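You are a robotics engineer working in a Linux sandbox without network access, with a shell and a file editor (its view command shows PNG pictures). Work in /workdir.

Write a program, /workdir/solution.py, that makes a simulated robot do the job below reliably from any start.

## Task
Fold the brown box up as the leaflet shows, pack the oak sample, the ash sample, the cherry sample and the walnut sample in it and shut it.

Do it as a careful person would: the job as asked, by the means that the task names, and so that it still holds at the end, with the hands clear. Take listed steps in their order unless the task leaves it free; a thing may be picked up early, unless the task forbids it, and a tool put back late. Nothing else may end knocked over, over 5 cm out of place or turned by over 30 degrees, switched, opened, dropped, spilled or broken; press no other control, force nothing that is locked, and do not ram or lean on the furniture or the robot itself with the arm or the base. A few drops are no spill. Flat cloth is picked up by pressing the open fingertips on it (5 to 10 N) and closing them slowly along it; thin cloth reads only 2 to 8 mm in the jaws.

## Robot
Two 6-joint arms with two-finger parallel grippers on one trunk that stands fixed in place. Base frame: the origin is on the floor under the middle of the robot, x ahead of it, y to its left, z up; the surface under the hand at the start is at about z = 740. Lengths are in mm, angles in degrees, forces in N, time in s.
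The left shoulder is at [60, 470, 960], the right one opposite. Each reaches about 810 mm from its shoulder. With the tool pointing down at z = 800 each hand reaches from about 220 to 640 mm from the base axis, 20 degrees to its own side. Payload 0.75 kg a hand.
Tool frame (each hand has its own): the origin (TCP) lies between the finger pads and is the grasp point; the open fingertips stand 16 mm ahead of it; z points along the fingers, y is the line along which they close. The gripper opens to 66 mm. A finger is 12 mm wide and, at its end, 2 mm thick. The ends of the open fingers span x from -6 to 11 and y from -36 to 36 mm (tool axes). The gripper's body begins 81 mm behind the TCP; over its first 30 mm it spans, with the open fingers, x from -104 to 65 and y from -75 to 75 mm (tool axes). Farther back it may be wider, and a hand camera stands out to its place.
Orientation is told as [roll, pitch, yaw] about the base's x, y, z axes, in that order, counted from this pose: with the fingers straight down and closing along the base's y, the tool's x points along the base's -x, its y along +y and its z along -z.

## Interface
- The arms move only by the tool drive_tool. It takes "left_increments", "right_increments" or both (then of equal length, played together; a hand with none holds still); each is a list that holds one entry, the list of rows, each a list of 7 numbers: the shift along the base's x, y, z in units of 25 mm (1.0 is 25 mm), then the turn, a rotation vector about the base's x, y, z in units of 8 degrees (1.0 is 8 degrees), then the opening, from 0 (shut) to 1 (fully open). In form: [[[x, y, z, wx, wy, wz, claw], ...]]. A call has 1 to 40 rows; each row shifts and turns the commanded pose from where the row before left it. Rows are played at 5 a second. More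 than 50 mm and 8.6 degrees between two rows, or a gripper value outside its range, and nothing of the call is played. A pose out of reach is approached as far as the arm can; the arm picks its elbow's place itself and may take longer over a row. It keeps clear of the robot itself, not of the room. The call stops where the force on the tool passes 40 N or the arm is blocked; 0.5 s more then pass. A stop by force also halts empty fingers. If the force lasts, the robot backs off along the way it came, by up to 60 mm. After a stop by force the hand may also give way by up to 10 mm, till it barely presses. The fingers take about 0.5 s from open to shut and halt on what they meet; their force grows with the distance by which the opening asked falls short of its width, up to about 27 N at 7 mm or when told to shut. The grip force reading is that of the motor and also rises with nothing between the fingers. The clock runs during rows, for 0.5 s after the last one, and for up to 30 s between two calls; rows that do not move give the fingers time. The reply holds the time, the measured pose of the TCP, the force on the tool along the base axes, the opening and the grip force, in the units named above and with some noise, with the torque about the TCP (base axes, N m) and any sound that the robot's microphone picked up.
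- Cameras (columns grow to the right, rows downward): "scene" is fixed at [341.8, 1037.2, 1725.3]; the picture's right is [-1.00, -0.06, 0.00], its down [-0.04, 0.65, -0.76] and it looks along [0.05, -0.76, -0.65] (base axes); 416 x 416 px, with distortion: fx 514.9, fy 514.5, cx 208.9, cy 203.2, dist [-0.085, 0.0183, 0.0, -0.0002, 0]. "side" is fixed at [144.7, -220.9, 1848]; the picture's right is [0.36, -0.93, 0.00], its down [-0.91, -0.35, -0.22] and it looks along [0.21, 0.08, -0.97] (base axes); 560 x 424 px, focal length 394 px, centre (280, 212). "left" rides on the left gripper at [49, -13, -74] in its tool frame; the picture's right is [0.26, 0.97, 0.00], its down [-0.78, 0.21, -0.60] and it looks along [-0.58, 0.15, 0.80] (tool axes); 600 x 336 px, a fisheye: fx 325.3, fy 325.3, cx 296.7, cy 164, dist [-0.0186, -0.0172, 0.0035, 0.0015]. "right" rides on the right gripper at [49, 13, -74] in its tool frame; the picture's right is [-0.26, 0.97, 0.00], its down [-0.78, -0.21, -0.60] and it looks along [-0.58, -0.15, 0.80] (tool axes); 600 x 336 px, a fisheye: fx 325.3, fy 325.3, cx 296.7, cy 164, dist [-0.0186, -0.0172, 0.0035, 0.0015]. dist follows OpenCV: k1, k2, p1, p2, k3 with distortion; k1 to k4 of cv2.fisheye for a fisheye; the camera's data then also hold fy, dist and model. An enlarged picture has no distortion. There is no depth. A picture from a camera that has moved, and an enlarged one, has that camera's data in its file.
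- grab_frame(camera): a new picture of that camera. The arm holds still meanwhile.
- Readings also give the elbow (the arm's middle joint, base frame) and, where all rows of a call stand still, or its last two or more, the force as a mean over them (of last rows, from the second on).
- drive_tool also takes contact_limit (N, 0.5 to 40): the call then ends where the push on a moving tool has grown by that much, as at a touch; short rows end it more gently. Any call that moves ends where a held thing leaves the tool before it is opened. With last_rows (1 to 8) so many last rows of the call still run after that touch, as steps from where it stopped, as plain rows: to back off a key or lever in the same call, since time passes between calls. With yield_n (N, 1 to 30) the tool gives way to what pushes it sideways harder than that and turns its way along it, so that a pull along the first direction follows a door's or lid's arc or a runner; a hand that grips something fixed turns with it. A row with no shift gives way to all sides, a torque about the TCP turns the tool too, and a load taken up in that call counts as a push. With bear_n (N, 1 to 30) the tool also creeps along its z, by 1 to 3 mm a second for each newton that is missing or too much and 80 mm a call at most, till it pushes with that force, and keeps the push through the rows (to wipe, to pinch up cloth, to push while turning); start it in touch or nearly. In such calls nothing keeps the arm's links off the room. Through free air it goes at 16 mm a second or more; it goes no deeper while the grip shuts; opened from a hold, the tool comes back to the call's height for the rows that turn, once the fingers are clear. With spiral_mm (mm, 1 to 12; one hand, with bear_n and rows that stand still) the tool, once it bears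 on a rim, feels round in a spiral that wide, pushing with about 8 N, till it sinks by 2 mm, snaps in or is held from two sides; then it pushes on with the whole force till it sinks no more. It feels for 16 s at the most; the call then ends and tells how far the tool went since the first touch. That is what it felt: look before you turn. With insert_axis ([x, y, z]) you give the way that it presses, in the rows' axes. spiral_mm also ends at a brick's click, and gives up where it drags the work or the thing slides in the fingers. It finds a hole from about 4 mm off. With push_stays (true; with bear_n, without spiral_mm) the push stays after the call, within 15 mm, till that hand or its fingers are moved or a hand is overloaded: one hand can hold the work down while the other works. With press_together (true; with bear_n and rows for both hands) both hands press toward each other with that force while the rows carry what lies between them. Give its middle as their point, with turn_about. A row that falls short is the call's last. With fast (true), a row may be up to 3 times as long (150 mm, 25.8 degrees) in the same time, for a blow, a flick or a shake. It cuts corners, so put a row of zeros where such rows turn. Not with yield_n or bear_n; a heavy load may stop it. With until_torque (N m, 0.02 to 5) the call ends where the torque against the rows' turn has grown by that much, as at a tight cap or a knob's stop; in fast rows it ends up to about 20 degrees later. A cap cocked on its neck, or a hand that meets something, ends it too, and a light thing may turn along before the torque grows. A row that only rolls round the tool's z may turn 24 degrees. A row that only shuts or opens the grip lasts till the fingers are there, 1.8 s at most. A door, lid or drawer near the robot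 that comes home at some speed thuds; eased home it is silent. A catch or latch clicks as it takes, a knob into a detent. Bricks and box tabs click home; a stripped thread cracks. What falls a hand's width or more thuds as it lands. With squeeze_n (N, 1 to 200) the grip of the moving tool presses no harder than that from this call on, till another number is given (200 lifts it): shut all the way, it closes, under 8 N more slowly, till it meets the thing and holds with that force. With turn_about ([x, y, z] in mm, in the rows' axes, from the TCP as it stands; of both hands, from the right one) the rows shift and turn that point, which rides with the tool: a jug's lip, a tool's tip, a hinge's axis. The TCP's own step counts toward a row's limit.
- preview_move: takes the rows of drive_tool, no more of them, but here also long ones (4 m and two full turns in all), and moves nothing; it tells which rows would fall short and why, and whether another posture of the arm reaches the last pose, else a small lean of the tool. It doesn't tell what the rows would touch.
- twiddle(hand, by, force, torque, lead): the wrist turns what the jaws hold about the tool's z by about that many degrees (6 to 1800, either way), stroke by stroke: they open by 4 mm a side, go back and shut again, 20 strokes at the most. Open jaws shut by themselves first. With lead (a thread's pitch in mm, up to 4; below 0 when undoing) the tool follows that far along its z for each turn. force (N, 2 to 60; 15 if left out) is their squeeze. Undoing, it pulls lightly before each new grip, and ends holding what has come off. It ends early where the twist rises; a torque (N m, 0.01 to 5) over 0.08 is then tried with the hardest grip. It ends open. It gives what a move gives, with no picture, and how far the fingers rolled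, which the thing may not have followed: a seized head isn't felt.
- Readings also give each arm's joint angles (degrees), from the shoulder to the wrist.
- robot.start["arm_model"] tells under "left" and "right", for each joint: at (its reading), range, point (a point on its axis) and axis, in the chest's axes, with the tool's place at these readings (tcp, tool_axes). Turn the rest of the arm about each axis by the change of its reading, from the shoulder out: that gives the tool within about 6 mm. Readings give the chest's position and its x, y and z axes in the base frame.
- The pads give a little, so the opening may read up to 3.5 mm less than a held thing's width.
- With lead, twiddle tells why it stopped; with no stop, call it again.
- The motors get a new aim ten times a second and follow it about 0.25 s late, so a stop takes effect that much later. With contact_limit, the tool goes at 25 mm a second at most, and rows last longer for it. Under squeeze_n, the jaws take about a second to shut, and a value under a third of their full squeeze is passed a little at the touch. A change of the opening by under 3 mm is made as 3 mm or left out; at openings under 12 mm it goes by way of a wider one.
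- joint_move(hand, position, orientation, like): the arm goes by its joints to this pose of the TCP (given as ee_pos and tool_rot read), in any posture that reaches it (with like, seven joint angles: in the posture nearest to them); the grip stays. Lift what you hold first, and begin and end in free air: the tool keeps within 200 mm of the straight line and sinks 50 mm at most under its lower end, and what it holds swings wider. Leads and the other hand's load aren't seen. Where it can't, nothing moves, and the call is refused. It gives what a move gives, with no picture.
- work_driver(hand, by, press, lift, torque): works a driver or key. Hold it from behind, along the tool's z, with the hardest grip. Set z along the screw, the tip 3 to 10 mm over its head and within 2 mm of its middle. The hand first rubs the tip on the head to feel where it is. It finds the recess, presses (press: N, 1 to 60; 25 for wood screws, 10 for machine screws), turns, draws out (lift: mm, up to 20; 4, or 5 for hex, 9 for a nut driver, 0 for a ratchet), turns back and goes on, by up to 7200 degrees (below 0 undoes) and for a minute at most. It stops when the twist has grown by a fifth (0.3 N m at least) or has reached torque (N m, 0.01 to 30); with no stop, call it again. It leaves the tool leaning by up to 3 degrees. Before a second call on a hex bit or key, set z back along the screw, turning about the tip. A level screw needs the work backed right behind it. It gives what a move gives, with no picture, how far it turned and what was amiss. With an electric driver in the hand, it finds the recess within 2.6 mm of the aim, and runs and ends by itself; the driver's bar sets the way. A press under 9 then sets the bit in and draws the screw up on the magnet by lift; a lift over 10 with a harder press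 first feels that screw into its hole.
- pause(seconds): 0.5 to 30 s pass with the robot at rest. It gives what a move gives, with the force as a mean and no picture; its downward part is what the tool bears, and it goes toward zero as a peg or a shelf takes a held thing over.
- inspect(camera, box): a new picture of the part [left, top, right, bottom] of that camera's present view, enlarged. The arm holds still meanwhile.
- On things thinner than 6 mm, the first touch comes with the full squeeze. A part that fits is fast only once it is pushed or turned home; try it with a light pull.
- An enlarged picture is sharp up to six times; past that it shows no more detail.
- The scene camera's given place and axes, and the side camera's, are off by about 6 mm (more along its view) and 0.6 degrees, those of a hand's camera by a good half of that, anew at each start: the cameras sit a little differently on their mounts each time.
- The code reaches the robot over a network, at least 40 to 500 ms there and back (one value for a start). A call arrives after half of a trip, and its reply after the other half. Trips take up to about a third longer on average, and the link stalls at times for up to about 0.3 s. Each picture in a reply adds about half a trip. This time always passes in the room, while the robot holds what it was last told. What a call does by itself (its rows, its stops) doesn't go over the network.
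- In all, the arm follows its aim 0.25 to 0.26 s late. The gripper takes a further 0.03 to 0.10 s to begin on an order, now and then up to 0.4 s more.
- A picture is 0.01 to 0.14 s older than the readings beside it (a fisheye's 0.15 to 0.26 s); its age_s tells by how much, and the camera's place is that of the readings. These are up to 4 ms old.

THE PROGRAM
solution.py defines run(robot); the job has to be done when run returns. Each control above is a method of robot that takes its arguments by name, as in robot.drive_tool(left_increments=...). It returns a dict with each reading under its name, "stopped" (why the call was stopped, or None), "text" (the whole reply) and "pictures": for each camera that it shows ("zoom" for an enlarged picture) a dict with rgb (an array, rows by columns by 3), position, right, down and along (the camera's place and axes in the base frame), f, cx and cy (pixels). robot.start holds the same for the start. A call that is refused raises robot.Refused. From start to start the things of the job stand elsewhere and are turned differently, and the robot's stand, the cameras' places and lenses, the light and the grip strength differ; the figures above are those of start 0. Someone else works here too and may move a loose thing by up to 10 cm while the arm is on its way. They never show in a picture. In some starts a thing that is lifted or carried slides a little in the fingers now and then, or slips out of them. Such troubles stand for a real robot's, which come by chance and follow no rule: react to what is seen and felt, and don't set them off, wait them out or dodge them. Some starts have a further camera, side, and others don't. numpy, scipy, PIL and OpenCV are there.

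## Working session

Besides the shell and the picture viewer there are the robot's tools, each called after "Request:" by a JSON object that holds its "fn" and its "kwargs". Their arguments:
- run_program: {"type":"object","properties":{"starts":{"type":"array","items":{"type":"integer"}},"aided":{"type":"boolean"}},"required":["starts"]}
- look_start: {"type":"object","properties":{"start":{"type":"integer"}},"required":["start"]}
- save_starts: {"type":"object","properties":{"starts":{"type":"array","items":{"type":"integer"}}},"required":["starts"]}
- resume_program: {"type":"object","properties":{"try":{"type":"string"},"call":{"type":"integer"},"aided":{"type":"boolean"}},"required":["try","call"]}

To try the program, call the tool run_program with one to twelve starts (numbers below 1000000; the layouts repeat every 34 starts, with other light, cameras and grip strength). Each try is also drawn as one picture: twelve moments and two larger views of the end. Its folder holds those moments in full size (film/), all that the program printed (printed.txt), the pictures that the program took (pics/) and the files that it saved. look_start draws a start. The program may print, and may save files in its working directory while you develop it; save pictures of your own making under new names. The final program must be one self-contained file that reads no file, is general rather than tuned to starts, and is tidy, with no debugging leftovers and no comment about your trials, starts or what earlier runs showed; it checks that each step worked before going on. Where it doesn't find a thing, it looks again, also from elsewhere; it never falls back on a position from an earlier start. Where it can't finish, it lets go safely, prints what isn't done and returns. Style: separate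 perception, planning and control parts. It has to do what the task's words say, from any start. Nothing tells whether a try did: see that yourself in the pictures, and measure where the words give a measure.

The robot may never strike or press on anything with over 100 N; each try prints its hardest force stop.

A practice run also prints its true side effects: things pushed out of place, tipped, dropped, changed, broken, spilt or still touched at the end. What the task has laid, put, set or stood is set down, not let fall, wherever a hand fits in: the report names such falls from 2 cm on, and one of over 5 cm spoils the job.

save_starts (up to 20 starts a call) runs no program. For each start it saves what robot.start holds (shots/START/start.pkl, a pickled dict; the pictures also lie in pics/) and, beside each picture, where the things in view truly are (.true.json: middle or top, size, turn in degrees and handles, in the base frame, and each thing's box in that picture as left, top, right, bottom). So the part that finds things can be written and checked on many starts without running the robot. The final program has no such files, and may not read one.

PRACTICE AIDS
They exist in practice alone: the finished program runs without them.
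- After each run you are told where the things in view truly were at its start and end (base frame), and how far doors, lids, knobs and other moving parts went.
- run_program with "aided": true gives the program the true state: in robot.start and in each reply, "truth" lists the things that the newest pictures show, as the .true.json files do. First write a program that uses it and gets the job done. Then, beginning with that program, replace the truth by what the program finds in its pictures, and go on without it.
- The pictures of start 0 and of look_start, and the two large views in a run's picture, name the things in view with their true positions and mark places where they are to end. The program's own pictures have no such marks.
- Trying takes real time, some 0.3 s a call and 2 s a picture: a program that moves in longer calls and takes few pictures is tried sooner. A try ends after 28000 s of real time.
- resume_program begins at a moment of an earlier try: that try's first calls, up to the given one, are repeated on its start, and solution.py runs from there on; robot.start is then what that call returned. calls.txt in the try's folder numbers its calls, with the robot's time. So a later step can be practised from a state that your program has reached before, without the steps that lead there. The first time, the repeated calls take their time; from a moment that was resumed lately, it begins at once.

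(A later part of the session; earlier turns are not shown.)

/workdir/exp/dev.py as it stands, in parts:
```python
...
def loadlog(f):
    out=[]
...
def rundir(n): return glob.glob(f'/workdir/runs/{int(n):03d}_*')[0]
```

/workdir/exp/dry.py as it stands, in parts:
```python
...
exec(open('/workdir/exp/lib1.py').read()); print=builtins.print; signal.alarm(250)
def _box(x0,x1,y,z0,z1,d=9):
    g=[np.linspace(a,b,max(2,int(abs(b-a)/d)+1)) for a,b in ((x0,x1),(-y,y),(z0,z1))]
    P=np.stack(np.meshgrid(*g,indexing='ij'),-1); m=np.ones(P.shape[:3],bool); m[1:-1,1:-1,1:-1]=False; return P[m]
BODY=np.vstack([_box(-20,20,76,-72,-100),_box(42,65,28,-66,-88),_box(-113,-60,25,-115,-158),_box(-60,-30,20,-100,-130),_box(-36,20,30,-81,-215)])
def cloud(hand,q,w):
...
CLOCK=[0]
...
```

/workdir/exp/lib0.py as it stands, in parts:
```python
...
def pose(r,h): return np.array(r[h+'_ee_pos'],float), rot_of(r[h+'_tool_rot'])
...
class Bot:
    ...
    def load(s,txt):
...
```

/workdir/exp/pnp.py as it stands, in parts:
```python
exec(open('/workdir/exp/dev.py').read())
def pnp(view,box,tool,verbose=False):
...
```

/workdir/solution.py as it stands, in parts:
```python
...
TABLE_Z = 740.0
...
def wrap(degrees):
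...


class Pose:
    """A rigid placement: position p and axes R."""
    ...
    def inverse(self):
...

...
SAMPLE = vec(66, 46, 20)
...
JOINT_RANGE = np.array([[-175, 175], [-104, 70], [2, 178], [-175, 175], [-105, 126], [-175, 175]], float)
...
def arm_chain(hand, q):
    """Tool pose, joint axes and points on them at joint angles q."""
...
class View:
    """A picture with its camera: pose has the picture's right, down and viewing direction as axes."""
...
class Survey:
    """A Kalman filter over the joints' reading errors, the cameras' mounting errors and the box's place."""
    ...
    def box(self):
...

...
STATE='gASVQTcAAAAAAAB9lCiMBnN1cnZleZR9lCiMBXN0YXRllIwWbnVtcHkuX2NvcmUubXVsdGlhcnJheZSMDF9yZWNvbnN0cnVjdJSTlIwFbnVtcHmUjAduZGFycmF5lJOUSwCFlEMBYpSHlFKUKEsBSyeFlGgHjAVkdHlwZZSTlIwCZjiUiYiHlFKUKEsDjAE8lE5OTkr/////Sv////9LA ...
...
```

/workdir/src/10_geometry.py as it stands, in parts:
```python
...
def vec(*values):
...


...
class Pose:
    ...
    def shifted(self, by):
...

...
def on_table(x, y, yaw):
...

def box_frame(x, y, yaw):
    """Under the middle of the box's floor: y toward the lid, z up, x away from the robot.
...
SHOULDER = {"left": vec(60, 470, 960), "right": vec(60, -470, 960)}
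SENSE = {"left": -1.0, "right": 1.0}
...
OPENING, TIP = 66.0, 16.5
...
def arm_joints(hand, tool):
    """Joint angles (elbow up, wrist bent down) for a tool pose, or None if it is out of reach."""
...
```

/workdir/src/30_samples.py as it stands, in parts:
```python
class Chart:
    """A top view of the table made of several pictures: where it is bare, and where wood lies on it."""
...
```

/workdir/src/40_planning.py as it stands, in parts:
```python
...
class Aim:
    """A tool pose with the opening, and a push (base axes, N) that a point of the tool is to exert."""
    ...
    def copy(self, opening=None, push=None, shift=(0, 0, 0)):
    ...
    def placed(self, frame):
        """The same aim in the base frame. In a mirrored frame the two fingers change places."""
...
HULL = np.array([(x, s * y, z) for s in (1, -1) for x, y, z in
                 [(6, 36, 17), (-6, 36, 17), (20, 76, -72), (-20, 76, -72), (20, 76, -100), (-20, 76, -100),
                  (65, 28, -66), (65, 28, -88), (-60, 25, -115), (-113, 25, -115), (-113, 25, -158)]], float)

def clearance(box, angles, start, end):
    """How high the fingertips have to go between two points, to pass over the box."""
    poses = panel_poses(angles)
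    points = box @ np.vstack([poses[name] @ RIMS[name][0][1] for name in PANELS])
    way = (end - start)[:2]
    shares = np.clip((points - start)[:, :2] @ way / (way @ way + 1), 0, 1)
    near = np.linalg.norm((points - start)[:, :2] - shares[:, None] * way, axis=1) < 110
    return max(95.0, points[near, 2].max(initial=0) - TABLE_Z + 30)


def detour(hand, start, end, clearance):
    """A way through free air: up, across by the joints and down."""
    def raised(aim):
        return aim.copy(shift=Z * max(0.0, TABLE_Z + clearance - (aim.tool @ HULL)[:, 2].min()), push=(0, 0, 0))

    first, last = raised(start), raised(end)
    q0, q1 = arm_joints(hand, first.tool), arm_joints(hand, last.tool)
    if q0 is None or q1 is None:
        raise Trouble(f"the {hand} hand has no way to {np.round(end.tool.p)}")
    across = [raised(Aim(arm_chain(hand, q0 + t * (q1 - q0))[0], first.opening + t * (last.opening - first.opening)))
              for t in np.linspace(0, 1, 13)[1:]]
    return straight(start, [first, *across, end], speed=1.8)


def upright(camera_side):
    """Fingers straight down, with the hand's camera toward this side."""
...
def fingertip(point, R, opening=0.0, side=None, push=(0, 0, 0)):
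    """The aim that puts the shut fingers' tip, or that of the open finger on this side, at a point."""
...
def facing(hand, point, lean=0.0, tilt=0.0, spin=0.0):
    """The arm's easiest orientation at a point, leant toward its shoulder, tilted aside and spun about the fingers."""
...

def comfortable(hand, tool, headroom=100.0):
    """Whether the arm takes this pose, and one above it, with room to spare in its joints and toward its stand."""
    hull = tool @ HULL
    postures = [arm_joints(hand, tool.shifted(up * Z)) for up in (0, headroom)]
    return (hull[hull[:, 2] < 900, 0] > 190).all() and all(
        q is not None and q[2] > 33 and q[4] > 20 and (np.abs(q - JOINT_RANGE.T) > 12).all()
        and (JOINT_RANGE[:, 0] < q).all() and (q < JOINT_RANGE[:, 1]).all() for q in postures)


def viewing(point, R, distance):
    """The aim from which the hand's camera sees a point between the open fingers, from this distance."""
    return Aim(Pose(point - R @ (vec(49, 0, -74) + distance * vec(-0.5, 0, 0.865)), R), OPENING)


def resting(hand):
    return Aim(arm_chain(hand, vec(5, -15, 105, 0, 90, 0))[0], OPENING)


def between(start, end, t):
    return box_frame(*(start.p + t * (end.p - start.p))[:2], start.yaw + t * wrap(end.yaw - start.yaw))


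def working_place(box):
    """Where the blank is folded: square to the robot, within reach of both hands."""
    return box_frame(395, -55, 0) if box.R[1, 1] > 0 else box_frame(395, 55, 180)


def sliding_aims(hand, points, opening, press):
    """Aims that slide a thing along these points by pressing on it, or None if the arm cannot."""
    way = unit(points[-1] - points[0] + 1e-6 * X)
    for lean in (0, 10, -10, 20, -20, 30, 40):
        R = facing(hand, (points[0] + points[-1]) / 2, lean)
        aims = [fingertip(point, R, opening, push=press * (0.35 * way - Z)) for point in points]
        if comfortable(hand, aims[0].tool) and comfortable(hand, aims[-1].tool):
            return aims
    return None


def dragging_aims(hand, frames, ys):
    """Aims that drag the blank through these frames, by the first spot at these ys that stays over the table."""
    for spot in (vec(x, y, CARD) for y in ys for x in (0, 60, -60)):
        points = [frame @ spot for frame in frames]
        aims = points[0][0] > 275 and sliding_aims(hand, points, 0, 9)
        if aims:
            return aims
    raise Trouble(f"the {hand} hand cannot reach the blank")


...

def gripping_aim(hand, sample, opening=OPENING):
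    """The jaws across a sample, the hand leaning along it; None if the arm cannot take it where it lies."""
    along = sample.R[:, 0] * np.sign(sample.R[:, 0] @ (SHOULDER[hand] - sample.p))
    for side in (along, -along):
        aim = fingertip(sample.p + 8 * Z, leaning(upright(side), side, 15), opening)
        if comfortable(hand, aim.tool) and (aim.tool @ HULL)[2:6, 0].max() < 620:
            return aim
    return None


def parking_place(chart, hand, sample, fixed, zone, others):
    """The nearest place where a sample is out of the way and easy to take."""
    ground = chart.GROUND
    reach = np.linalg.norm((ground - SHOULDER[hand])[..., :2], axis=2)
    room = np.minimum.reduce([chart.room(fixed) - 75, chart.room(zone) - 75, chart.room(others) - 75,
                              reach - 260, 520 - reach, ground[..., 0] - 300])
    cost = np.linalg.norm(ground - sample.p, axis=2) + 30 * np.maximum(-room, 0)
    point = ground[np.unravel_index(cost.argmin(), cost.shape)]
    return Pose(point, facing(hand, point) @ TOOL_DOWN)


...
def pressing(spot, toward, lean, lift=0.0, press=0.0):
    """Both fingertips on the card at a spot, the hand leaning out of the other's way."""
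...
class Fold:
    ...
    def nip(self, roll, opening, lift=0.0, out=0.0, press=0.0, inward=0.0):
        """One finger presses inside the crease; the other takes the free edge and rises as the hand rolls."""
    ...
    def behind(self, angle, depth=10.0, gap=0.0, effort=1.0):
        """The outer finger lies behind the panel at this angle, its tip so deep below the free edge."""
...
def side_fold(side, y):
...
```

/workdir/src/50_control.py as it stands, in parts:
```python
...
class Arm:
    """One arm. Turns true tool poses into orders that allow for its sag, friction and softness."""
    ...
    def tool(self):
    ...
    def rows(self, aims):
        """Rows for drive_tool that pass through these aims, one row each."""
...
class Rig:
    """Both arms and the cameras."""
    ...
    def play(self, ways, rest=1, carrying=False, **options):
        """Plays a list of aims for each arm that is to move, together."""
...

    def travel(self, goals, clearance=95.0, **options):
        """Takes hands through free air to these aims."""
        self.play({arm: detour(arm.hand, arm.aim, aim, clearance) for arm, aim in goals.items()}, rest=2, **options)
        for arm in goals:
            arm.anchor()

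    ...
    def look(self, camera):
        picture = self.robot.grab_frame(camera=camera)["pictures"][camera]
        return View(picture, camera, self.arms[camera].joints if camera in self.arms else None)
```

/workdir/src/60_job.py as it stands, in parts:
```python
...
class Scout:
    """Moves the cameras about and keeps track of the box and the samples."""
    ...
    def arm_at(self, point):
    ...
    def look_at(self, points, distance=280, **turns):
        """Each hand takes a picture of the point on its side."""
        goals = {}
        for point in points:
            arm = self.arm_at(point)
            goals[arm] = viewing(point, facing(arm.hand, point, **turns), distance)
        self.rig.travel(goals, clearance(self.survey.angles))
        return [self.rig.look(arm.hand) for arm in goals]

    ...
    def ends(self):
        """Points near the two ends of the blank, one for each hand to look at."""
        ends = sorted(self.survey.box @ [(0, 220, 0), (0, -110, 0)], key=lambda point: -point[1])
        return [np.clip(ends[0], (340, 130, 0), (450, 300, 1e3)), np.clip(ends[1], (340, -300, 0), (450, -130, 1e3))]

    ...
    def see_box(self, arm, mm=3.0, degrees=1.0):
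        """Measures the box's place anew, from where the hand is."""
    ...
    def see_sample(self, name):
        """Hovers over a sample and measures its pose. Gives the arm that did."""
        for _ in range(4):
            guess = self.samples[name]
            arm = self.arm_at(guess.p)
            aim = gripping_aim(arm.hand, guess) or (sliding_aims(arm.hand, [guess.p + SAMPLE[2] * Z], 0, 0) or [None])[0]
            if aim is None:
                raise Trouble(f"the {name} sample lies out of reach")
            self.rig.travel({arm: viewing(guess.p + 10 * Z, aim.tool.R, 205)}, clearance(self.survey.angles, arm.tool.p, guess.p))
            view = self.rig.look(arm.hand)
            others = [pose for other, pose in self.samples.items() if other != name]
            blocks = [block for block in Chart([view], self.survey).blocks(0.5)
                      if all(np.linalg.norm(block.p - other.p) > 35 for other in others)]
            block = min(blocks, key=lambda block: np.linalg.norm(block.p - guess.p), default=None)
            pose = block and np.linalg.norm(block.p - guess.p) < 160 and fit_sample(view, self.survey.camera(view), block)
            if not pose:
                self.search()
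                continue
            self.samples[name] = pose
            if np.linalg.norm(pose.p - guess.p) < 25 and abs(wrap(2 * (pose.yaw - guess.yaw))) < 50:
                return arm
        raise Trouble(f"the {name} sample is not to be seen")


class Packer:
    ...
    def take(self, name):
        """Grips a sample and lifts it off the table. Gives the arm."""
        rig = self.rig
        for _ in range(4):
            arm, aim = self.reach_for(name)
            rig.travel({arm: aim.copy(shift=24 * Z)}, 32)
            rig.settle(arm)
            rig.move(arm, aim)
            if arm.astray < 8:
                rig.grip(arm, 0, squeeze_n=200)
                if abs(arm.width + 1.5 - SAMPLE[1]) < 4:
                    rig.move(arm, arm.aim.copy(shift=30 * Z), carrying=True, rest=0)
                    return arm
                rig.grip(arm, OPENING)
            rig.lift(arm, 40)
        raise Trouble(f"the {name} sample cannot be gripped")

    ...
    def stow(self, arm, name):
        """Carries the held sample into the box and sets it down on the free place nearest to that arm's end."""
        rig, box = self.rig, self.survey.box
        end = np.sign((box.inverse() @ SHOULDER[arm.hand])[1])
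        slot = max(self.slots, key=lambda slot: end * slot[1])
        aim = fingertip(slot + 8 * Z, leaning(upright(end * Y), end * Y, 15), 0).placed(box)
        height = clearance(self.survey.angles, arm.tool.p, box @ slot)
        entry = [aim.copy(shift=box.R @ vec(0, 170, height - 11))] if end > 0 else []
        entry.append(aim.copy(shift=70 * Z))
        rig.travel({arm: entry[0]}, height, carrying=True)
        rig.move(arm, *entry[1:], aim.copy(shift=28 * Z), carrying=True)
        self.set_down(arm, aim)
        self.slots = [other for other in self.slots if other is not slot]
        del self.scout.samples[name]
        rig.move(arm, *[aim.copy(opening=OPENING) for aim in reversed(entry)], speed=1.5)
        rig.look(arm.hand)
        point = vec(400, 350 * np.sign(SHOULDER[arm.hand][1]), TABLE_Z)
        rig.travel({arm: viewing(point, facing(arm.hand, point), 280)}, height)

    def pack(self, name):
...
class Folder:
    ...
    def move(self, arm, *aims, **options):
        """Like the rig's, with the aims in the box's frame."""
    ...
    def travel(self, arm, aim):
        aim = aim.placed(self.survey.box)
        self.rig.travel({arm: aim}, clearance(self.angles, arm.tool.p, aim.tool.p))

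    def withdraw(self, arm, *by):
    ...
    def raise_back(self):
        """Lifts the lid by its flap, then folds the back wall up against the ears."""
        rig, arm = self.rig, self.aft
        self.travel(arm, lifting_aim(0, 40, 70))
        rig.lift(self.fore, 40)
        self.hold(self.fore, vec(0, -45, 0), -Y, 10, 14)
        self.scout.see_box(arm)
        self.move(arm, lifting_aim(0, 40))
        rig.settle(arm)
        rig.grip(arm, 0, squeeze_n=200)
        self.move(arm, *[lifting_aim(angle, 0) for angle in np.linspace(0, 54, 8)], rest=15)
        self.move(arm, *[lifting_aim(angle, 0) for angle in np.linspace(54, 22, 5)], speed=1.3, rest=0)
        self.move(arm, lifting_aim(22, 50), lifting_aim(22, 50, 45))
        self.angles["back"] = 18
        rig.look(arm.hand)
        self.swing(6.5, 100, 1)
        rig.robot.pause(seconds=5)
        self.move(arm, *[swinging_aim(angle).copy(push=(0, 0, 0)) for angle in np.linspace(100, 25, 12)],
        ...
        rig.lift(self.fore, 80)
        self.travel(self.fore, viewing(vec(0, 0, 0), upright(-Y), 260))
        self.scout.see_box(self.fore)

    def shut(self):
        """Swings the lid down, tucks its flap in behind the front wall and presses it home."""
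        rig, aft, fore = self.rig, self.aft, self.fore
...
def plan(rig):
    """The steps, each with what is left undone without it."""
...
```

```bash
cd /workdir && python3 - <<'EOF'
p='/workdir/src/40_planning.py'; s=open(p).read()
s=s.replace("def clearance(box, angles, start, end):","def clearance(box, angles, start, end, least):").replace("return max(95.0, points[near, 2]","return max(least, points[near, 2]")
s=s.replace("def detour(hand, start, end, clearance):","def detour(hand, start, end, height):").replace("TABLE_Z + clearance - (aim","TABLE_Z + height - (aim")
open(p,'w').write(s)
p='/workdir/src/50_control.py'; s=open(p).read()
s=s.replace('''    def travel(self, goals, clearance=95.0, **options):
        """Takes hands through free air to these aims."""
        self.play({arm: detour(arm.hand, arm.aim, aim, clearance) for arm, aim in goals.items()}, rest=2, **options)
''','''    def travel(self, goals, least=95.0, **options):
        """Takes hands through free air to these aims, over the box and at least so high over the table."""
        ways = {}
        for arm, aim in goals.items():
            height = clearance(self.survey.box, self.survey.angles, arm.tool.p, aim.tool.p, least)
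            ways[arm] = detour(arm.hand, arm.aim, aim, height)
        self.play(ways, rest=2, **options)
''')
open(p,'w').write(s)
p='/workdir/src/60_job.py'; s=open(p).read()
s=s.replace("self.rig.travel(goals, clearance(self.survey.angles))","self.rig.travel(goals)")
s=s.replace(", clearance(self.survey.angles, arm.tool.p, guess.p))",")")
s=s.replace('''        aim = aim.placed(self.survey.box)
        self.rig.travel({arm: aim}, clearance(self.angles, arm.tool.p, aim.tool.p))
''','''        self.rig.travel({arm: aim.placed(self.survey.box)})
''')
s=s.replace("height = clearance(self.survey.angles, arm.tool.p, box @ slot)","height = clearance(box, self.survey.angles, arm.tool.p, box @ slot, 85)")
s=s.replace("rig.travel({arm: entry[0]}, height, carrying=True)","rig.travel({arm: entry[0]}, 80, carrying=True)").replace("280)}, height)","280)})")
open(p,'w').write(s)
EOF
cat > exp/lib2.py <<'EOF'

import builtins, signal, pickle, base64, traceback, sys, zlib, time
np.set_printoptions(precision=1, suppress=True, linewidth=200)
def _dog(*a): raise SystemExit('watchdog')
signal.signal(signal.SIGALRM,_dog); signal.alarm(3000)
def print(*a):
    with open('out.txt','a') as f: builtins.print(*a,file=f)
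def _tag():
    f=sys._getframe(2); names=[]
    while f:
        n=f.f_code.co_name
        if n not in ('move','travel','play','_logged','<listcomp>','<dictcomp>','run','<module>','shift','look_at') and 'self' in f.f_locals and type(f.f_locals['self']).__name__ in ('Rig','Folder','Packer','Scout'): names.append(n)
        f=f.f_back
    return '<'.join(names[:2])
def angles(r,mirror=False):
    T=r.get('truth',[])
    return ' '.join(f"{''.join(w[0] for w in t['name'].split()[2:])}={t['now']:.0f}" for t in T if 'now' in t and abs(t['now'])>1)
def boxerr(rig,r):
    for t in r.get('truth',[]):
        if t['name']=='brown box':
            B=rig.survey.box; d=B.R.T@(np.array(t['centre'])-B.p); return f"B({d[0]:.0f},{d[1]:.0f},{wrap(t['yaw']-B.yaw):.0f}{'/t%s'%t['tilt'] if t.get('tilt') else ''})"
    return ''
def samples(r): return ' '.join(f"{t['name'][:3]}{[int(x) for x in t['centre']]}{t['yaw']:.0f}/{t.get('tilt')}" for t in r.get('truth',[]) if t['name'].endswith('sample') and 'goal' not in t['name'])
def _i(v): return '['+' '.join(f'{x:.0f}' for x in v)+']'
def st(rig,tag,*arms):
    B=rig.survey.box.inverse(); s=f"{rig.reply['clock']:.0f} {tag}"
    for a in arms: s+=f" {a.hand[0].upper()}{_i(B@(a.tool@a.aim.at))} e{_i(B.R@(a.tool@a.aim.at-a.aim.tool@a.aim.at))} F{_i(B.R@a.force)} w{a.width:.0f}"
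    print(s,angles(rig.reply),boxerr(rig,rig.reply),' '.join(l[:80] for l in rig.reply.get('text','').split('\n') if 'heard' in l.lower() or 'short' in l.lower()),samples(rig.reply) if any(k in tag for k in ('stow','take','slide','set_down','park')) else '')
_play,_drive,_look,_absorb=Rig.play,Rig.drive,Rig.look,Survey.absorb
def _logged(self,ways,*a,**k):
    try: _play(self,ways,*a,**k)
    finally: st(self,_tag(),*ways)
def _drove(self,rows,**k):
    _drive(self,rows,**k)
    with open('log.pkl','ab') as f: pickle.dump(({h:dict(order=a.order,goal=a.goal,heading=a.heading,joints=a.joints,push=a.aim.push,at=a.aim.at,moved=a in rows) for h,a in self.arms.items()},{a:v for a,v in self.reply.items() if a!='pictures'},self.survey.state),f)
    if self.reply['stopped'] or 'out of reach' in self.reply['text']: print('STOP',self.reply['stopped'],[l[:200] for l in self.reply['text'].split('\n') if 'reach' in l])
def _looked(self,camera):
    r=self.robot.grab_frame(camera=camera); v=View(r['pictures'][camera],camera,self.arms[camera].joints if camera in self.arms else None)
    with open('looks.pkl','ab') as f: pickle.dump(dict(tag=_tag(),name=camera,joints=v.joints,clock=r['clock'],state=self.survey.state.copy(),spread=self.survey.spread.copy(),angles=dict(self.survey.angles),truth=r.get('truth'),position=v.pose.p),f)
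    global _last; _last=(self,r)
    return v
_last=None
def _absorbed(self,view,*a,**k):
    self.quality=(0,0,0,0); before=self.state[36:].copy(); ok=_absorb(self,view,*a,**k)
    print('  see',view.name,ok,np.array(self.quality),self.state[36:],self.state[36:]-before,boxerr(*_last) if _last else ''); return ok
Rig.play,Rig.drive,Rig.look,Survey.absorb=_logged,_drove,_looked,_absorbed
def dump(rig,scout,packer,index):
    c=scout.chart
    s=dict(index=index,survey=rig.survey.__dict__,samples={n:(p.p,p.R) for n,p in scout.samples.items()},scout={k:v for k,v in scout.__dict__.items() if k not in ('rig','survey','samples','chart')},bare=c and c.bare,
        packer={k:v for k,v in packer.__dict__.items() if k not in ('rig','survey','scout')},
        arms={h:dict(order=a.order,goal=a.goal,heading=a.heading,opening=a.opening,aim=(a.aim.tool.p,a.aim.tool.R,a.aim.opening,a.aim.push,a.aim.at)) for h,a in rig.arms.items()})
    rig.reply=rig.robot.pause(seconds=0.5)
    builtins.print('CMD',index,rig.reply['clock'],base64.b64encode(zlib.compress(pickle.dumps(s))).decode(),file=open('state.txt','a'))
def run(robot):
    t0=time.time(); first=0
    if STATE: robot.start=dict(robot.pause(seconds=0.5),pictures={})
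    rig=Rig(robot)
    if STATE:
        s=pickle.loads(zlib.decompress(base64.b64decode(STATE))); rig.survey.__dict__.update(s['survey']); first=s['index']
    steps=plan(rig); scout,packer=steps[0][1].__self__,steps[1][1].__self__
    if STATE:
        for h,a in rig.arms.items():
            d=s['arms'][h]; p,R,*rest=d.pop('aim'); a.__dict__.update(d); a.aim=Aim(Pose(p,R),*rest)
        scout.__dict__.update(s['scout']); packer.__dict__.update(s['packer']); scout.samples={n:Pose(*v) for n,v in s['samples'].items()}
        scout.chart=Chart([],rig.survey); scout.chart.bare=s['bare']
    for index,(what,step) in enumerate(steps):
        if not first<=index<=LAST: continue
        if index>first: dump(rig,scout,packer,index)
        print(f'== {index} {what} real {time.time()-t0:.0f}',samples(rig.reply))
        try: step()
        except Exception as e:
            print('FAILED',index,what,repr(e),'' if isinstance(e,Trouble) else traceback.format_exc()); break
        if index==0: print('offsets',rig.survey.state[:6],rig.survey.state[12:18],{n:_i(p.p[:2]) for n,p in scout.samples.items()})
    r=robot.grab_frame(camera='scene')
    print(f"END real {time.time()-t0:.0f} clock {r['clock']:.0f}",angles(r),samples(r))
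EOF
cat > exp/mk2.py <<'EOF'
"""mk2.py [last] [RUN START INDEX]: dev build; with RUN: to be resumed before step INDEX"""
import sys,glob
state=None; last=int(sys.argv[1]) if len(sys.argv)>1 else 99
if len(sys.argv)>2:
    d=glob.glob(f'/workdir/runs/{int(sys.argv[2]):03d}_start{sys.argv[3]}')[0]
    L=[l for l in open(d+'/state.txt') if l.split()[1]==sys.argv[4]][-1].split()
    t=float(L[2]); state=L[3]
    calls=[l.split() for l in open(d+'/calls.txt')]
    c=min((c for c in calls if c[0].isdigit()),key=lambda c:abs(float(c[1])-t+0.1))
    print('resume',d.split('/')[-1],c,t)
open('/workdir/solution.py','w').write(''.join(open(f).read() for f in sorted(glob.glob('/workdir/src/*.py')))+f'STATE={state!r}\nLAST={last}\n'+open('/workdir/exp/lib2.py').read())
EOF
cat > exp/dry2.py <<'EOF'
"""kinematic dry run of the whole job: dry2.py layouts steps"""
import sys,signal
exec(open('/workdir/exp/dev.py').read())
from scipy.spatial import cKDTree
signal.alarm(550)
src=open('/workdir/exp/dry.py').read(); exec(src[src.index('def _box'):src.index('M={}')])
M={}
def _m(k,v): M[k]=min(M.get(k,1e9),float(v))
LIM=dict(pitch=18,range=10,elbow=16,body=8,hull=15,leaf=-10,gap=35); LIM['-step']=-14
def _tag():
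    f=sys._getframe(2); names=[]
    while f:
        n=f.f_code.co_name
        if n not in ('move','travel','play','<listcomp>','shift','look_at') and 'self' in f.f_locals: names.append(n)
        f=f.f_back
    return '<'.join(names[:2])
def _play(self,ways,rest=1,**o):
    count=max(len(a) for a in ways.values())+rest; tag=_tag()
    for i in range(count):
        for arm,aims in ways.items():
            before=arm.order.copy(); arm.rows([aims[min(i,len(aims)-1)]]); arm.joints=arm.goal
            arm.width=44.5 if tag=='grip<take' and arm.opening==0 else max(arm.opening,40*(o.get('squeeze_n')==10 or 'nip' in tag))
            h=arm.hand[0]
            for q in (arm.goal,arm.order):
                _m(h+'pitch',q[4]); _m(h+'range',np.minimum(q-JOINT_RANGE[:,0],JOINT_RANGE[:,1]-q).min()); _m(h+'elbow',q[2]-11.3)
                P=arm_chain(arm.hand,q)[0]@BODY; low=P[P[:,2]<890]
                if len(low): _m(h+'body',low[:,0].min()-177)
                if q is arm.goal:
                    _m(h+'hull',P[:,2].min()-TABLE_Z); P=P[np.abs(P[:,1])<300]
                    if len(P): _m(h+'leaf',590-(P[:,0]-0.45*(P[:,2]-740)).max())
            _m(h+'-step',-np.abs(arm.order-before).max())
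        if (i%3==0 or i==count-1) and np.linalg.norm(np.subtract(*[a.tool.p for a in self.arms.values()]))<400:
            A,B=(np.vstack(cloud(a.hand,a.goal,a.width)) for a in self.arms.values())
            _m('gap',cKDTree(A).query(B,distance_upper_bound=150)[0].min())
    CLOCK[0]+=count*.2+.9
    bad={k:round(v) for k,v in M.items() if v<LIM[k if k=='gap' else k[1:]]}
    if bad: print('   ',tag,bad)
    M.clear()
Rig.play=_play; Rig.settle=lambda *a,**k:None; Arm.anchor=lambda s:None
class Fake:
    Refused=KeyError
    def pause(s,**k): return s.start
def rng(a): return [i for p in a.split(',') for i in range(int(p.split('-')[0]),int(p.split('-')[-1])+1)]
_absorb=Survey.absorb
def _see_sample(self,name):
    guess=self.samples[name]; arm=self.arm_at(guess.p)
    aim=gripping_aim(arm.hand,guess) or sliding_aims(arm.hand,[guess.p+SAMPLE[2]*Z],0,0)[0]
    self.rig.travel({arm:viewing(guess.p+10*Z,aim.tool.R,205)}); return arm
Scout.see_sample=_see_sample
for s in rng(sys.argv[1]):
    r=Fake(); r.start=pickle.load(open(f'/workdir/shots/{s}/start.pkl','rb')); CLOCK=[0]
    rig=Rig(r); J={h:a.joints for h,a in rig.arms.items()}; V={n:View(p,n,J.get(n)) for n,p in r.start['pictures'].items()}
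    Rig.look=lambda self,c: V[c]
    n=[0]
    def _a(self,v,*a):
        n[0]+=1; return _absorb(self,v) if n[0]<=4 else True
    Survey.absorb=_a
    steps=plan(rig); scout=steps[0][1].__self__; print('layout',s)
    try:
        for i in rng(sys.argv[2]):
            before=dict(scout.samples); steps[i][1]()
            if i==0: scout.fixed&=(np.abs(Chart.GROUND[...,1])>640)|(Chart.GROUND[...,0]<230)|((Chart.GROUND[...,0]>600)&(np.abs(Chart.GROUND[...,1])<260))
            if i==1: print('   moved',[(n,before[n].p[:2].round(),p.p[:2].round()) for n,p in scout.samples.items() if p is not before[n]])
    except Trouble as e: print('   TROUBLE',i,e)
    print('   time',round(CLOCK[0]))
EOF
timeout 560 python3 exp/dry2.py 0,17 0-13 | sed 's/array//g'
```

```text
layout 0Traceback (most recent call last):
  File "/workdir/exp/dry2.py", line 61, in <module>
    before=dict(scout.samples); steps[i][1]()
                                ~~~~~~~~~~~^^
  File "/workdir/src/60_job.py", line 183, in make_room
    self.shift(name, park)
    ~~~~~~~~~~^^^^^^^^^^^^
  File "/workdir/src/60_job.py", line 160, in shift
    return carry(self.take(name), name)
  File "/workdir/src/60_job.py", line 175, in park
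    self.rig.travel({arm: aim.copy(shift=30 * Z)}, 38, carrying=True)
                          ^^^^^^^^
AttributeError: 'NoneType' object has no attribute 'copy'
```

```bash
cd /workdir && cat > /tmp/t2.py <<'EOF'
exec(open('/workdir/exp/dev.py').read())
for y in range(640,0,-40):
    print(y,' '.join('%2d'%sum(gripping_aim('left',on_table(x,y,a)) is not None for a in range(0,180,15)) for x in range(200,720,30)))
EOF
timeout 100 python3 /tmp/t2.py
```

```text
640  0  3  5  8  9  9  9  9 12 12 12 12 12  9  6  1  0  0
600  0  3  5  9  8  8  8  9 10 12 12 12 12 10  7  2  0  0
560  0  2  5  8  8  9  9  9  9 12 12 12 12 10  7  3  0  0
520  0  1  4  8  8  8  8  8  8 12 12 12 12 10  7  3  0  0
480  0  0  4  8  8  9  9  9  9 11 12 12 12 10  7  3  0  0
440  0  1  5  8  8  8  8  9  9 11 12 12 12 10  6  2  0  0
400  0  2  5  8  9  9  9  9  9 12 12 12 12  9  6  2  0  0
360  0  2  4  8  8  8  9  9  9 12 12 12 12  8  5  1  0  0
320  0  3  5  8  9  9  9  8 10 12 12 12 12  7  4  0  0  0
280  0  4  6  8  8  9  9  9 12 12 12 12 10  6  3  0  0  0
240  0  4  6  9  9  8 10 12 12 12 12 12  9  5  2  0  0  0
200  0  5  6  9  9  9 12 12 12 12 12 12  7  3  0  0  0  0
160  0  5  7  9 10 12 12 12 12 12 12 11  6  1  0  0  0  0
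120  0  5  7 12 12 12 12 12 12 12 12  8  3  0  0  0  0  0
80  0  5  7 12 12 12 12 12 12 11  8  4  0  0  0  0  0  0
40  0  5  7 12 12 12 12 12 10  7  3  0  0  0  0  0  0  0
```

```bash
cd /workdir && sed -i 's/and q\[4\] > 20 and/and q[4] > 14 and/; s/leaning(upright(side), side, 15), opening)/leaning(upright(side), side, GRIP_LEAN), opening)/; s/reach - 260, 520 - reach/reach - 360, 520 - reach/' src/40_planning.py && sed -i 's/leaning(upright(end \* Y), end \* Y, 15)/leaning(upright(end * Y), end * Y, GRIP_LEAN)/' src/60_job.py && python3 - <<'EOF'
p='/workdir/src/40_planning.py'; s=open(p).read()
s=s.replace("def gripping_aim(","GRIP_LEAN = 10.0\n\n\ndef gripping_aim(")
open(p,'w').write(s)
EOF
timeout 100 python3 /tmp/t2.py; timeout 450 python3 exp/dry2.py 0,17 0-13 | sed 's/array//g'
```

```text
640  0  0  1 10 12 12 12 12 12 12 12 12 12 10  5  0  0  0
600  0  0  2  9 11 12 12 12 12 12 12 12 12 11  5  0  0  0
560  0  0  2  8  9 12 12 12 12 12 12 12 12 11  6  1  0  0
520  0  0  2  9  9 12 12 12 12 12 12 12 12 12  6  2  0  0
480  0  0  2  9  9 11 12 12 12 12 12 12 12 12  6  2  0  0
440  0  0  2  8  8 11 12 12 12 12 12 12 12 12  6  2  0  0
400  0  0  2  9  9 12 12 12 12 12 12 12 12 11  5  1  0  0
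360  0  0  2  9 10 12 12 12 12 12 12 12 12  9  4  0  0  0
320  0  0  1  9 12 12 12 12 12 12 12 12 12  8  3  0  0  0
280  0  0  1 12 12 12 12 12 12 12 12 12 12  6  1  0  0  0
240  0  0  1 12 12 12 12 12 12 12 12 12  9  5  0  0  0  0
200  0  0  1 12 12 12 12 12 12 12 12 12  7  2  0  0  0  0
160  0  0  1 12 12 12 12 12 12 12 12 12  5  0  0  0  0  0
120  0  0  1 12 12 12 12 12 12 12 12  8  0  0  0  0  0  0
80  0  0  1 12 12 12 12 12 12 12  7  0  0  0  0  0  0  0
40  0  0  1 12 12 12 12 12 10  5  0  0  0  0  0  0  0  0
layout 0
   moved [('oak', ([440., 340.]), ([448., 380.])), ('ash', ([ 272., -340.]), ([ 274., -415.])), ('cherry', ([664., 400.]), ([589., 409.]))]
    nip<fold_up {'rrange': 10}
    nip<fold_up {'rrange': 7}
    nip<fold_up {'rrange': 6}
    nip<fold_up {'rrange': 6}
    grip<nip {'rrange': 6}
    nip<fold_up {'rrange': 9}
    fold_front_ears {'gap': 20}
    hold<crease_lid {'rrange': 10}
    stow<pack {'gap': 1}
    set_down<stow {'gap': 13}
    grip<set_down {'gap': 22}
    lift<set_down {'gap': 5}
    stow<pack {'gap': 1}
   time 753
layout 17
    take<make_room {'lbody': -3}
   moved [('ash', ([ 464., -336.]), ([ 508., -360.])), ('cherry', ([252., 208.]), ([532., 304.]))]
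    nip<fold_up {'lrange': 10}
    nip<fold_up {'lrange': 7}
    nip<fold_up {'lrange': 6}
    nip<fold_up {'lrange': 6}
    grip<nip {'lrange': 6}
    nip<fold_up {'lrange': 9}
    fold_front_ears {'gap': 26}
   time 744
```

```bash
cd /workdir && cat > /tmp/t3.py <<'EOF'
exec(open('/workdir/exp/dev.py').read())
st=pickle.load(open('/workdir/shots/0/start.pkl','rb'))
print([ (j['range']) for j in st['arm_model']['right']['joints']] if 'joints' in st['arm_model']['right'] else st['arm_model']['right'])
for n in (27,33,47):
    L=loadlog(rundir(n)+'/log.pkl')
    print(n,[ (np.array([l[0][h]['joints'] for l in L]).min(0),np.array([l[0][h]['joints'] for l in L]).max(0)) for h in SHOULDER])
B=box_frame(395,-55,0)
for s in (1,-1):
    f=side_fold(s,-55)
    for a in (f.nip(-3.5,59),f.nip(27,52),f.behind(12),f.behind(138)): print(s,arm_joints('right',a.placed(B).tool))
print(arm_joints('right',pressing(vec(0,150,0),-Y,45).placed(B).tool))
EOF
timeout 100 python3 /tmp/t3.py; grep -n "side(" exp/*.py exp_bak_1400/*.py | head; grep -m3 -n hold runs/027_start0/out.txt | cut -c1-200
```

```text
{'at': [35.6, 11.83, 0.0, 84.99, -0.01, 84.32, 35.36], 'range': [[-175.0, 175.0], [-104.0, 70.0], [0.0, 0.0], [2.0, 178.0], [-175.0, 175.0], [-105.0, 126.0], [-175.0, 175.0]], 'point': [[60.0, -470.0, -48.1], [60.0, -470.0, 0.0], [60.0, -470.0, 0.0], [157.4, -400.3, 281.4], [318.9, -284.7, 257.7], [399.6, -226.9, 245.8], [397.9, -228.1, 141.1]], 'axis': [[0.0, 0.0, 1.0], [-0.5822, 0.8131, 0.0], [0.0, 0.0, 0.0], [-0.5822, 0.8131, 0.0], [0.8073, 0.578, -0.1187], [-0.5822, 0.8131, -0.0001], [-0.016, -0.0116, -0.9998]], 'slides': [False, False, False, False, False, False, False], 'tcp': [396.5, -229.2, 46.1], 'tool_axes': [[-0.9999, -0.0034, 0.0152], [-0.0036, 0.9999, -0.0115], [-0.0152, -0.0116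, -0.9998]]}
27 [(array([  41.3,   40. ,   94.5,   72.5,   26.8, -109. ]), array([  43.2,   43.8,   95.8,   79. ,   27.8, -101.8])), (array([ 23.5,   9.9,  38.4, -33.2,  25.6, -89. ]), array([ 60.6,  64.6, 132.4,  64.8,  79.5, 158.6]))]
33 [(array([  43. ,   43.8,   95. ,   78.6,   26.9, -108.5]), array([  43.2,   43.9,   95.2,   78.8,   27.1, -108.2])), (array([  24.4,   14.4,   50.9,  -24.5,   25.5, -132.1]), array([ 57.2,  52.8, 121.3,  29.9,  75.3, 146.8]))]
47 [(array([   4.7,    8.2,   63.6,  -32.2,   28.7, -145.9]), array([ 62.3,  50.4, 127.8,  76.2,  92.4, 162.3])), (array([  8.2, -17.6,  68.4,  -1.5,  29.5, -47.7]), array([ 51.8,  57.5, 114. ,  74.2,  87.3, 130.5]))]
1 [ 38.4  62.2  45.3   2.2  75.3 127.8]
1 [ 46.9  44.9  82.5 -32.6  38.1 160.3]
1 [ 39.6  58.1  53.6   0.   68.3 129.6]
1 [ 45.   43.6  76.6   0.   59.8 135. ]
-1 [ 59.1  33.5 103.6  -4.6  41.2 152.4]
-1 [ 47.2  44.7  83.1  20.4  72.5 127.5]
-1 [ 56.9  34.8 101.    0.   44.2 146.9]
-1 [ 49.3  37.8  88.    0.   54.3 139.3]
[51.1 57.9 66.4 58.2 31.5 96.3]
exp/steps.py:42:def side(rig,arm,s,y=-55):
exp_bak_1400/steps.py:42:def side(rig,arm,s,y=-55):
1:hold l at[ 0.1 72.4  3.1] err[0.1 0.4 0.1] r[-0.2 -0.1 -0.1] F[-5.6  6.6 30.4] w52.0  box[397, -55, 741] 3/0  
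```

```bash
cd /workdir && python3 - <<'EOF'
p='/workdir/src/40_planning.py'; s=open(p).read()
s=s.replace("return box_frame(395, -55, 0) if box.R[1, 1] > 0 else box_frame(395, 55, 180)","return box_frame(397, -55, 2) if box.R[1, 1] > 0 else box_frame(397, 55, 178)")
open(p,'w').write(s)
p='/workdir/src/60_job.py'; s=open(p).read()
s=s.replace('''        point = vec(400, 350 * np.sign(SHOULDER[arm.hand][1]), TABLE_Z)
        rig.travel({arm: viewing(point, facing(arm.hand, point), 280)})
''','''        rig.travel({arm: standing_by(arm.hand)})
''')
s=s.replace('''        self.travel(self.fore, viewing(vec(0, 0, 0), upright(-Y), 260))
        self.scout.see_box(self.fore)

    def shut''','''        self.travel(self.fore, viewing(vec(0, 0, 0), upright(-Y), 260))
        self.scout.see_box(self.fore)
        rig.travel({arm: standing_by(arm.hand) for arm in (self.fore, self.aft)})

    def shut''')
open(p,'w').write(s)
p='/workdir/src/40_planning.py'; s=open(p).read()
a=s.index("def resting("); b=s.index("def between(")
s=s[:a]+'''def standing_by(hand):
    point = vec(400, -420 * SENSE[hand], TABLE_Z + 130)
    return fingertip(point, facing(hand, point), OPENING)


'''+s[b:]
open(p,'w').write(s)
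EOF
(timeout 550 python3 exp/dry2.py 0-16 0-2 > /tmp/d1.txt 2>&1 &) ; timeout 550 python3 exp/dry2.py 17-33 0-2 > /tmp/d2.txt 2>&1; sleep 5; cat /tmp/d1.txt /tmp/d2.txt | sed 's/array//g; s/[()]//g; s/\., */ /g; s/\.\]/]/g' ; python3 exp/mk2.py
```

```text
layout 17
    take<make_room {'lbody': -3}
   moved ['ash', [ 464 -336], [ 504 -356], 'cherry', [252 208], [532 308]]
   time 95
layout 18
    explore {'rrange': 9}
   moved ['walnut', [ 644 -356], [ 595 -366]]
   time 57
layout 19
   moved ['walnut', [ 392 -244], [ 536 -304]]
   time 63
layout 20
Traceback most recent call last:
  File "/workdir/exp/dry2.py", line 61, in <module>
    before=dictscout.samples; steps[i][1]
                                ~~~~~~~~~~~^^
  File "/workdir/src/60_job.py", line 181, in make_room
    self.reach_forname
    ~~~~~~~~~~~~~~^^^^^^
  File "/workdir/src/60_job.py", line 125, in reach_for
    arm = self.scout.see_samplename
  File "/workdir/exp/dry2.py", line 47, in _see_sample
    aim=gripping_aimarm.hand,guess or sliding_aimsarm.hand,[guess.p+SAMPLE[2]*Z],0,0[0]
                                        ~~~~~~~~~~~~~~~~~~~~~~~~~~~~~~~~~~~~~~~~~~~~~~~~^^^
TypeError: 'NoneType' object is not subscriptable
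```

```bash
cd /workdir && sed -i 's/for lean in (0, 10, -10, 20, -20, 30, 40):/for lean in (0, 10, -10, 20, -20, 30, -30, 40):/' src/40_planning.py; pkill -f dry2; (timeout 550 python3 -u exp/dry2.py 0-16 0-2 > /tmp/d1.txt 2>&1 &) ; timeout 550 python3 -u exp/dry2.py 17-33 0-2 > /tmp/d2.txt 2>&1; sleep 8; cat /tmp/d1.txt /tmp/d2.txt | sed 's/array//g; s/[()]//g; s/\., */ /g; s/\.\]/]/g' | grep -v "^   time"; python3 exp/mk2.py
```

```text
layout 0
   moved ['oak', [440 340], [448 380], 'ash', [ 272 -340], [ 274 -415], 'cherry', [664 400], [589 409]]
layout 1
   TROUBLE 0 the right hand has no way to [ 494. -198.  913]
layout 2
   TROUBLE 0 the left hand has no way to [475. 197. 913]
layout 3
   TROUBLE 0 the left hand has no way to [494. 206. 913]
layout 4
    explore {'rrange': 8}
   moved ['oak', [436 376], [456 396], 'cherry', [536 300], [548 316]]
layout 5
   moved ['oak', [ 484 -384], [ 492 -392], 'cherry', [328 256], [420 468]]
layout 6
   TROUBLE 0 the left hand has no way to [494. 198. 913]
layout 7
    explore {'rrange': 8}
   moved ['ash', [ 668 -396], [ 416 -364], 'cherry', [496 260], [528 316]]
layout 8
    explore {'lrange': 2, 'lelbow': 16}
    overview<explore {'lrange': 5}
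   moved ['cherry', [504 304], [532 316]]
layout 9
   moved ['oak', [252 380], [416 412]]
layout 10
    explore {'rrange': 5}
    overview<explore {'rrange': 8}
    slide<reach_for {'lleaf': -47}
    slide<reach_for {'lleaf': -54}
    slide<reach_for {'lleaf': -54}
   moved ['cherry', [632 268], [561 293]]
layout 11
   TROUBLE 0 the right hand has no way to [ 492. -227.  913]
layout 12
   TROUBLE 0 the left hand has no way to [478. 197. 913]
layout 13
    explore {'rrange': 6}
    overview<explore {'rrange': 9}
    slide<reach_for {'lleaf': -13}
    slide<reach_for {'lleaf': -13}
   moved ['ash', [ 640 -360], [ 566 -374], 'cherry', [612 176], [548 308]]
layout 14
   moved ['cherry', [504 244], [528 316], 'walnut', [ 528 -368], [ 536 -380]]
layout 15
    explore {'rrange': 7}
   moved ['oak', [508 104], [560 340], 'cherry', [472 264], [456 380]]
layout 16
   moved ['oak', [592 124], [488 368]]
layout 17
    take<make_room {'lbody': -3}
   moved ['ash', [ 464 -336], [ 504 -356], 'cherry', [252 208], [532 308]]
layout 18
    explore {'rrange': 9}
   moved ['walnut', [ 644 -356], [ 595 -366]]
layout 19
   moved ['walnut', [ 392 -244], [ 536 -304]]
layout 20
    take<make_room {'rpitch': 16}
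    grip<take {'rpitch': 16}
    take<make_room {'rpitch': 17}
   moved ['oak', [228 412], [285 461], 'ash', [ 316 -300], [ 480 -348]]
layout 21
    explore {'rrange': 3}
    overview<explore {'rrange': 6}
    slide<reach_for {'rleaf': -36}
    slide<reach_for {'rleaf': -43}
    slide<reach_for {'rleaf': -43}
    take<make_room {'rbody': -29}
   moved ['oak', [424 316], [496 364], 'ash', [ 612 -216], [ 548 -292], 'walnut', [ 276 -240], [ 404 -360]]
   TROUBLE 2 the left hand cannot reach the blank
layout 22
   moved ['oak', [504 164], [552 304], 'ash', [ 308 -424], [ 376 -392], 'cherry', [436 240], [464 376]]
layout 23
   TROUBLE 0 the right hand has no way to [ 476. -197.  913]
layout 24
   moved ['oak', [392 288], [488 368], 'ash', [ 396 -284], [ 404 -360]]
   TROUBLE 2 the left hand cannot reach the blank
layout 25
   TROUBLE 0 the right hand has no way to [ 493. -198.  913]
layout 26
    explore {'rrange': 10}
    slide<reach_for {'rleaf': -24}
    slide<reach_for {'rleaf': -31}
    slide<reach_for {'rleaf': -31}
   moved ['cherry', [428 296], [488 368], 'walnut', [ 608 -284], [ 561 -300]]
layout 27
Traceback most recent call last:
  File "/workdir/exp/dry2.py", line 61, in <module>
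    before=dictscout.samples; steps[i][1]
                                ~~~~~~~~~~~^^
  File "/workdir/src/60_job.py", line 181, in make_room
    self.reach_forname
    ~~~~~~~~~~~~~~^^^^^^
  File "/workdir/src/60_job.py", line 125, in reach_for
    arm = self.scout.see_samplename
  File "/workdir/exp/dry2.py", line 47, in _see_sample
    aim=gripping_aimarm.hand,guess or sliding_aimsarm.hand,[guess.p+SAMPLE[2]*Z],0,0[0]
                                        ~~~~~~~~~~~~~~~~~~~~~~~~~~~~~~~~~~~~~~~~~~~~~~~~^^^
TypeError: 'NoneType' object is not subscriptable
```

```bash
cd /workdir && python3 - <<'EOF'
p='/workdir/src/40_planning.py'; s=open(p).read()
a=s.index("def comfortable("); b=s.index("def viewing(")
s=s[:a]+'''def comfortable(hand, tool):
    """Whether the arm takes this pose, and one above it, with room to spare.

    That is, in its joints, toward its own stand, and toward the far side of the table, where the leaflet leans.
    """
    x, y, z = (tool @ HULL).T
    far = np.where(np.abs(y) < 340, max(585, tool.p[0] + 25) + 0.3 * (z - TABLE_Z), np.inf)
    postures = [arm_joints(hand, tool.shifted(up * Z)) for up in (0, 100)]
    return (x[z < 900] > 190).all() and (x[2:] < far[2:]).all() and all(
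        q is not None and q[2] > 33 and q[4] > 14 and (np.abs(q - JOINT_RANGE.mean(1)) < np.ptp(JOINT_RANGE, axis=1) / 2 - 8).all()
        for q in postures)


'''+s[b:]
s=s.replace(" and (aim.tool @ HULL)[2:6, 0].max() < 620:",":")
s=s.replace("for x in (0, 60, -60)):","for x in (0, 60, -60, 100, -100)):")
open(p,'w').write(s)
p='/workdir/src/60_job.py'; s=open(p).read()
s=s.replace("np.clip(ends[0], (340, 130, 0), (450, 300, 1e3)), np.clip(ends[1], (340, -300, 0), (450, -130, 1e3))","np.clip(ends[0], (340, 150, 0), (400, 300, 1e3)), np.clip(ends[1], (340, -300, 0), (400, -150, 1e3))")
s=s.replace("aim.tool.R, 205)","aim.tool.R, 230)")
s=s.replace('''            rig.travel({arm: aim.copy(shift=24 * Z)}, 32)
''','''            rig.travel({arm: aim.copy(shift=80 * Z)}, 80)
            rig.move(arm, aim.copy(shift=24 * Z), speed=1.5)
''')
open(p,'w').write(s)
EOF
sed -i 's/guess.p+10\*Z,aim.tool.R,205/guess.p+10*Z,aim.tool.R,230/' exp/dry2.py
cat > dry.sh <<'EOF'
(timeout 550 python3 -u exp/dry2.py 0-16 $1 > /tmp/d1.txt 2>&1 &) ; timeout 550 python3 -u exp/dry2.py 17-33 $1 > /tmp/d2.txt 2>&1; for i in $(seq 100); do pgrep -f dry2.py >/dev/null || break; sleep 1; done; cat /tmp/d1.txt /tmp/d2.txt | sed 's/array//g; s/[()]//g; s/\., */ /g; s/\.\]/]/g' | grep -v "^   time" | uniq | tr -d '\n' | sed 's/layout/\n/g; s/  */ /g'
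EOF
chmod +x dry.sh; ./dry.sh 0-2; python3 exp/mk2.py
```

```text
 0 moved ['oak', [440 340], [448 380], 'ash', [ 272 -340], [ 273 -390]]
 1 slide<reach_for {'rleaf': -42} slide<reach_for {'rleaf': -49} moved ['oak', [540 252], [416 416], 'walnut', [ 656 -264], [ 524 -312]] lay_out {'rrange': 10} lay_out {'rrange': 8}
 2 _see_sample<reach_for {'rrange': 6} take<make_room {'rrange': 7} take<make_room {'rrange': 8} take<make_room {'rrange': 7} grip<take {'rrange': 7} take<make_room {'rrange': 8}Traceback most recent call last: File "/workdir/exp/dry2.py", line 61, in <module> before=dictscout.samples; steps[i][1] ~~~~~~~~~~~^^ File "/workdir/src/60_job.py", line 184, in make_room self.shiftname, park ~~~~~~~~~~^^^^^^^^^^^^ File "/workdir/src/60_job.py", line 161, in shift return carryself.takename, name File "/workdir/src/60_job.py", line 176, in park self.rig.travel{arm: aim.copyshift=30 * Z}, 38, carrying=True ^^^^^^^^AttributeError: 'NoneType' object has no attribute 'copy'
 17 moved ['ash', [ 464 -336], [ 504 -356], 'cherry', [252 208], [532 308]]
 18 moved ['walnut', [ 644 -356], [ 595 -366]]
 19 moved ['walnut', [ 392 -244], [ 536 -304]]
 20 take<make_room {'rpitch': 16} grip<take {'rpitch': 16} take<make_room {'rpitch': 17} moved ['oak', [228 412], [285 461], 'ash', [ 316 -300], [ 480 -348]]
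 21 slide<reach_for {'rleaf': -12} moved ['oak', [424 316], [496 364], 'ash', [ 612 -216], [ 524 -312], 'walnut', [ 276 -240], [ 404 -360]]
 22Traceback most recent call last: File "/workdir/exp/dry2.py", line 61, in <module> before=dictscout.samples; steps[i][1] ~~~~~~~~~~~^^ File "/workdir/src/60_job.py", line 184, in make_room self.shiftname, park ~~~~~~~~~~^^^^^^^^^^^^ File "/workdir/src/60_job.py", line 161, in shift return carryself.takename, name File "/workdir/src/60_job.py", line 176, in park self.rig.travel{arm: aim.copyshift=30 * Z}, 38, carrying=True ^^^^^^^^AttributeError: 'NoneType' object has no attribute 'copy'
```

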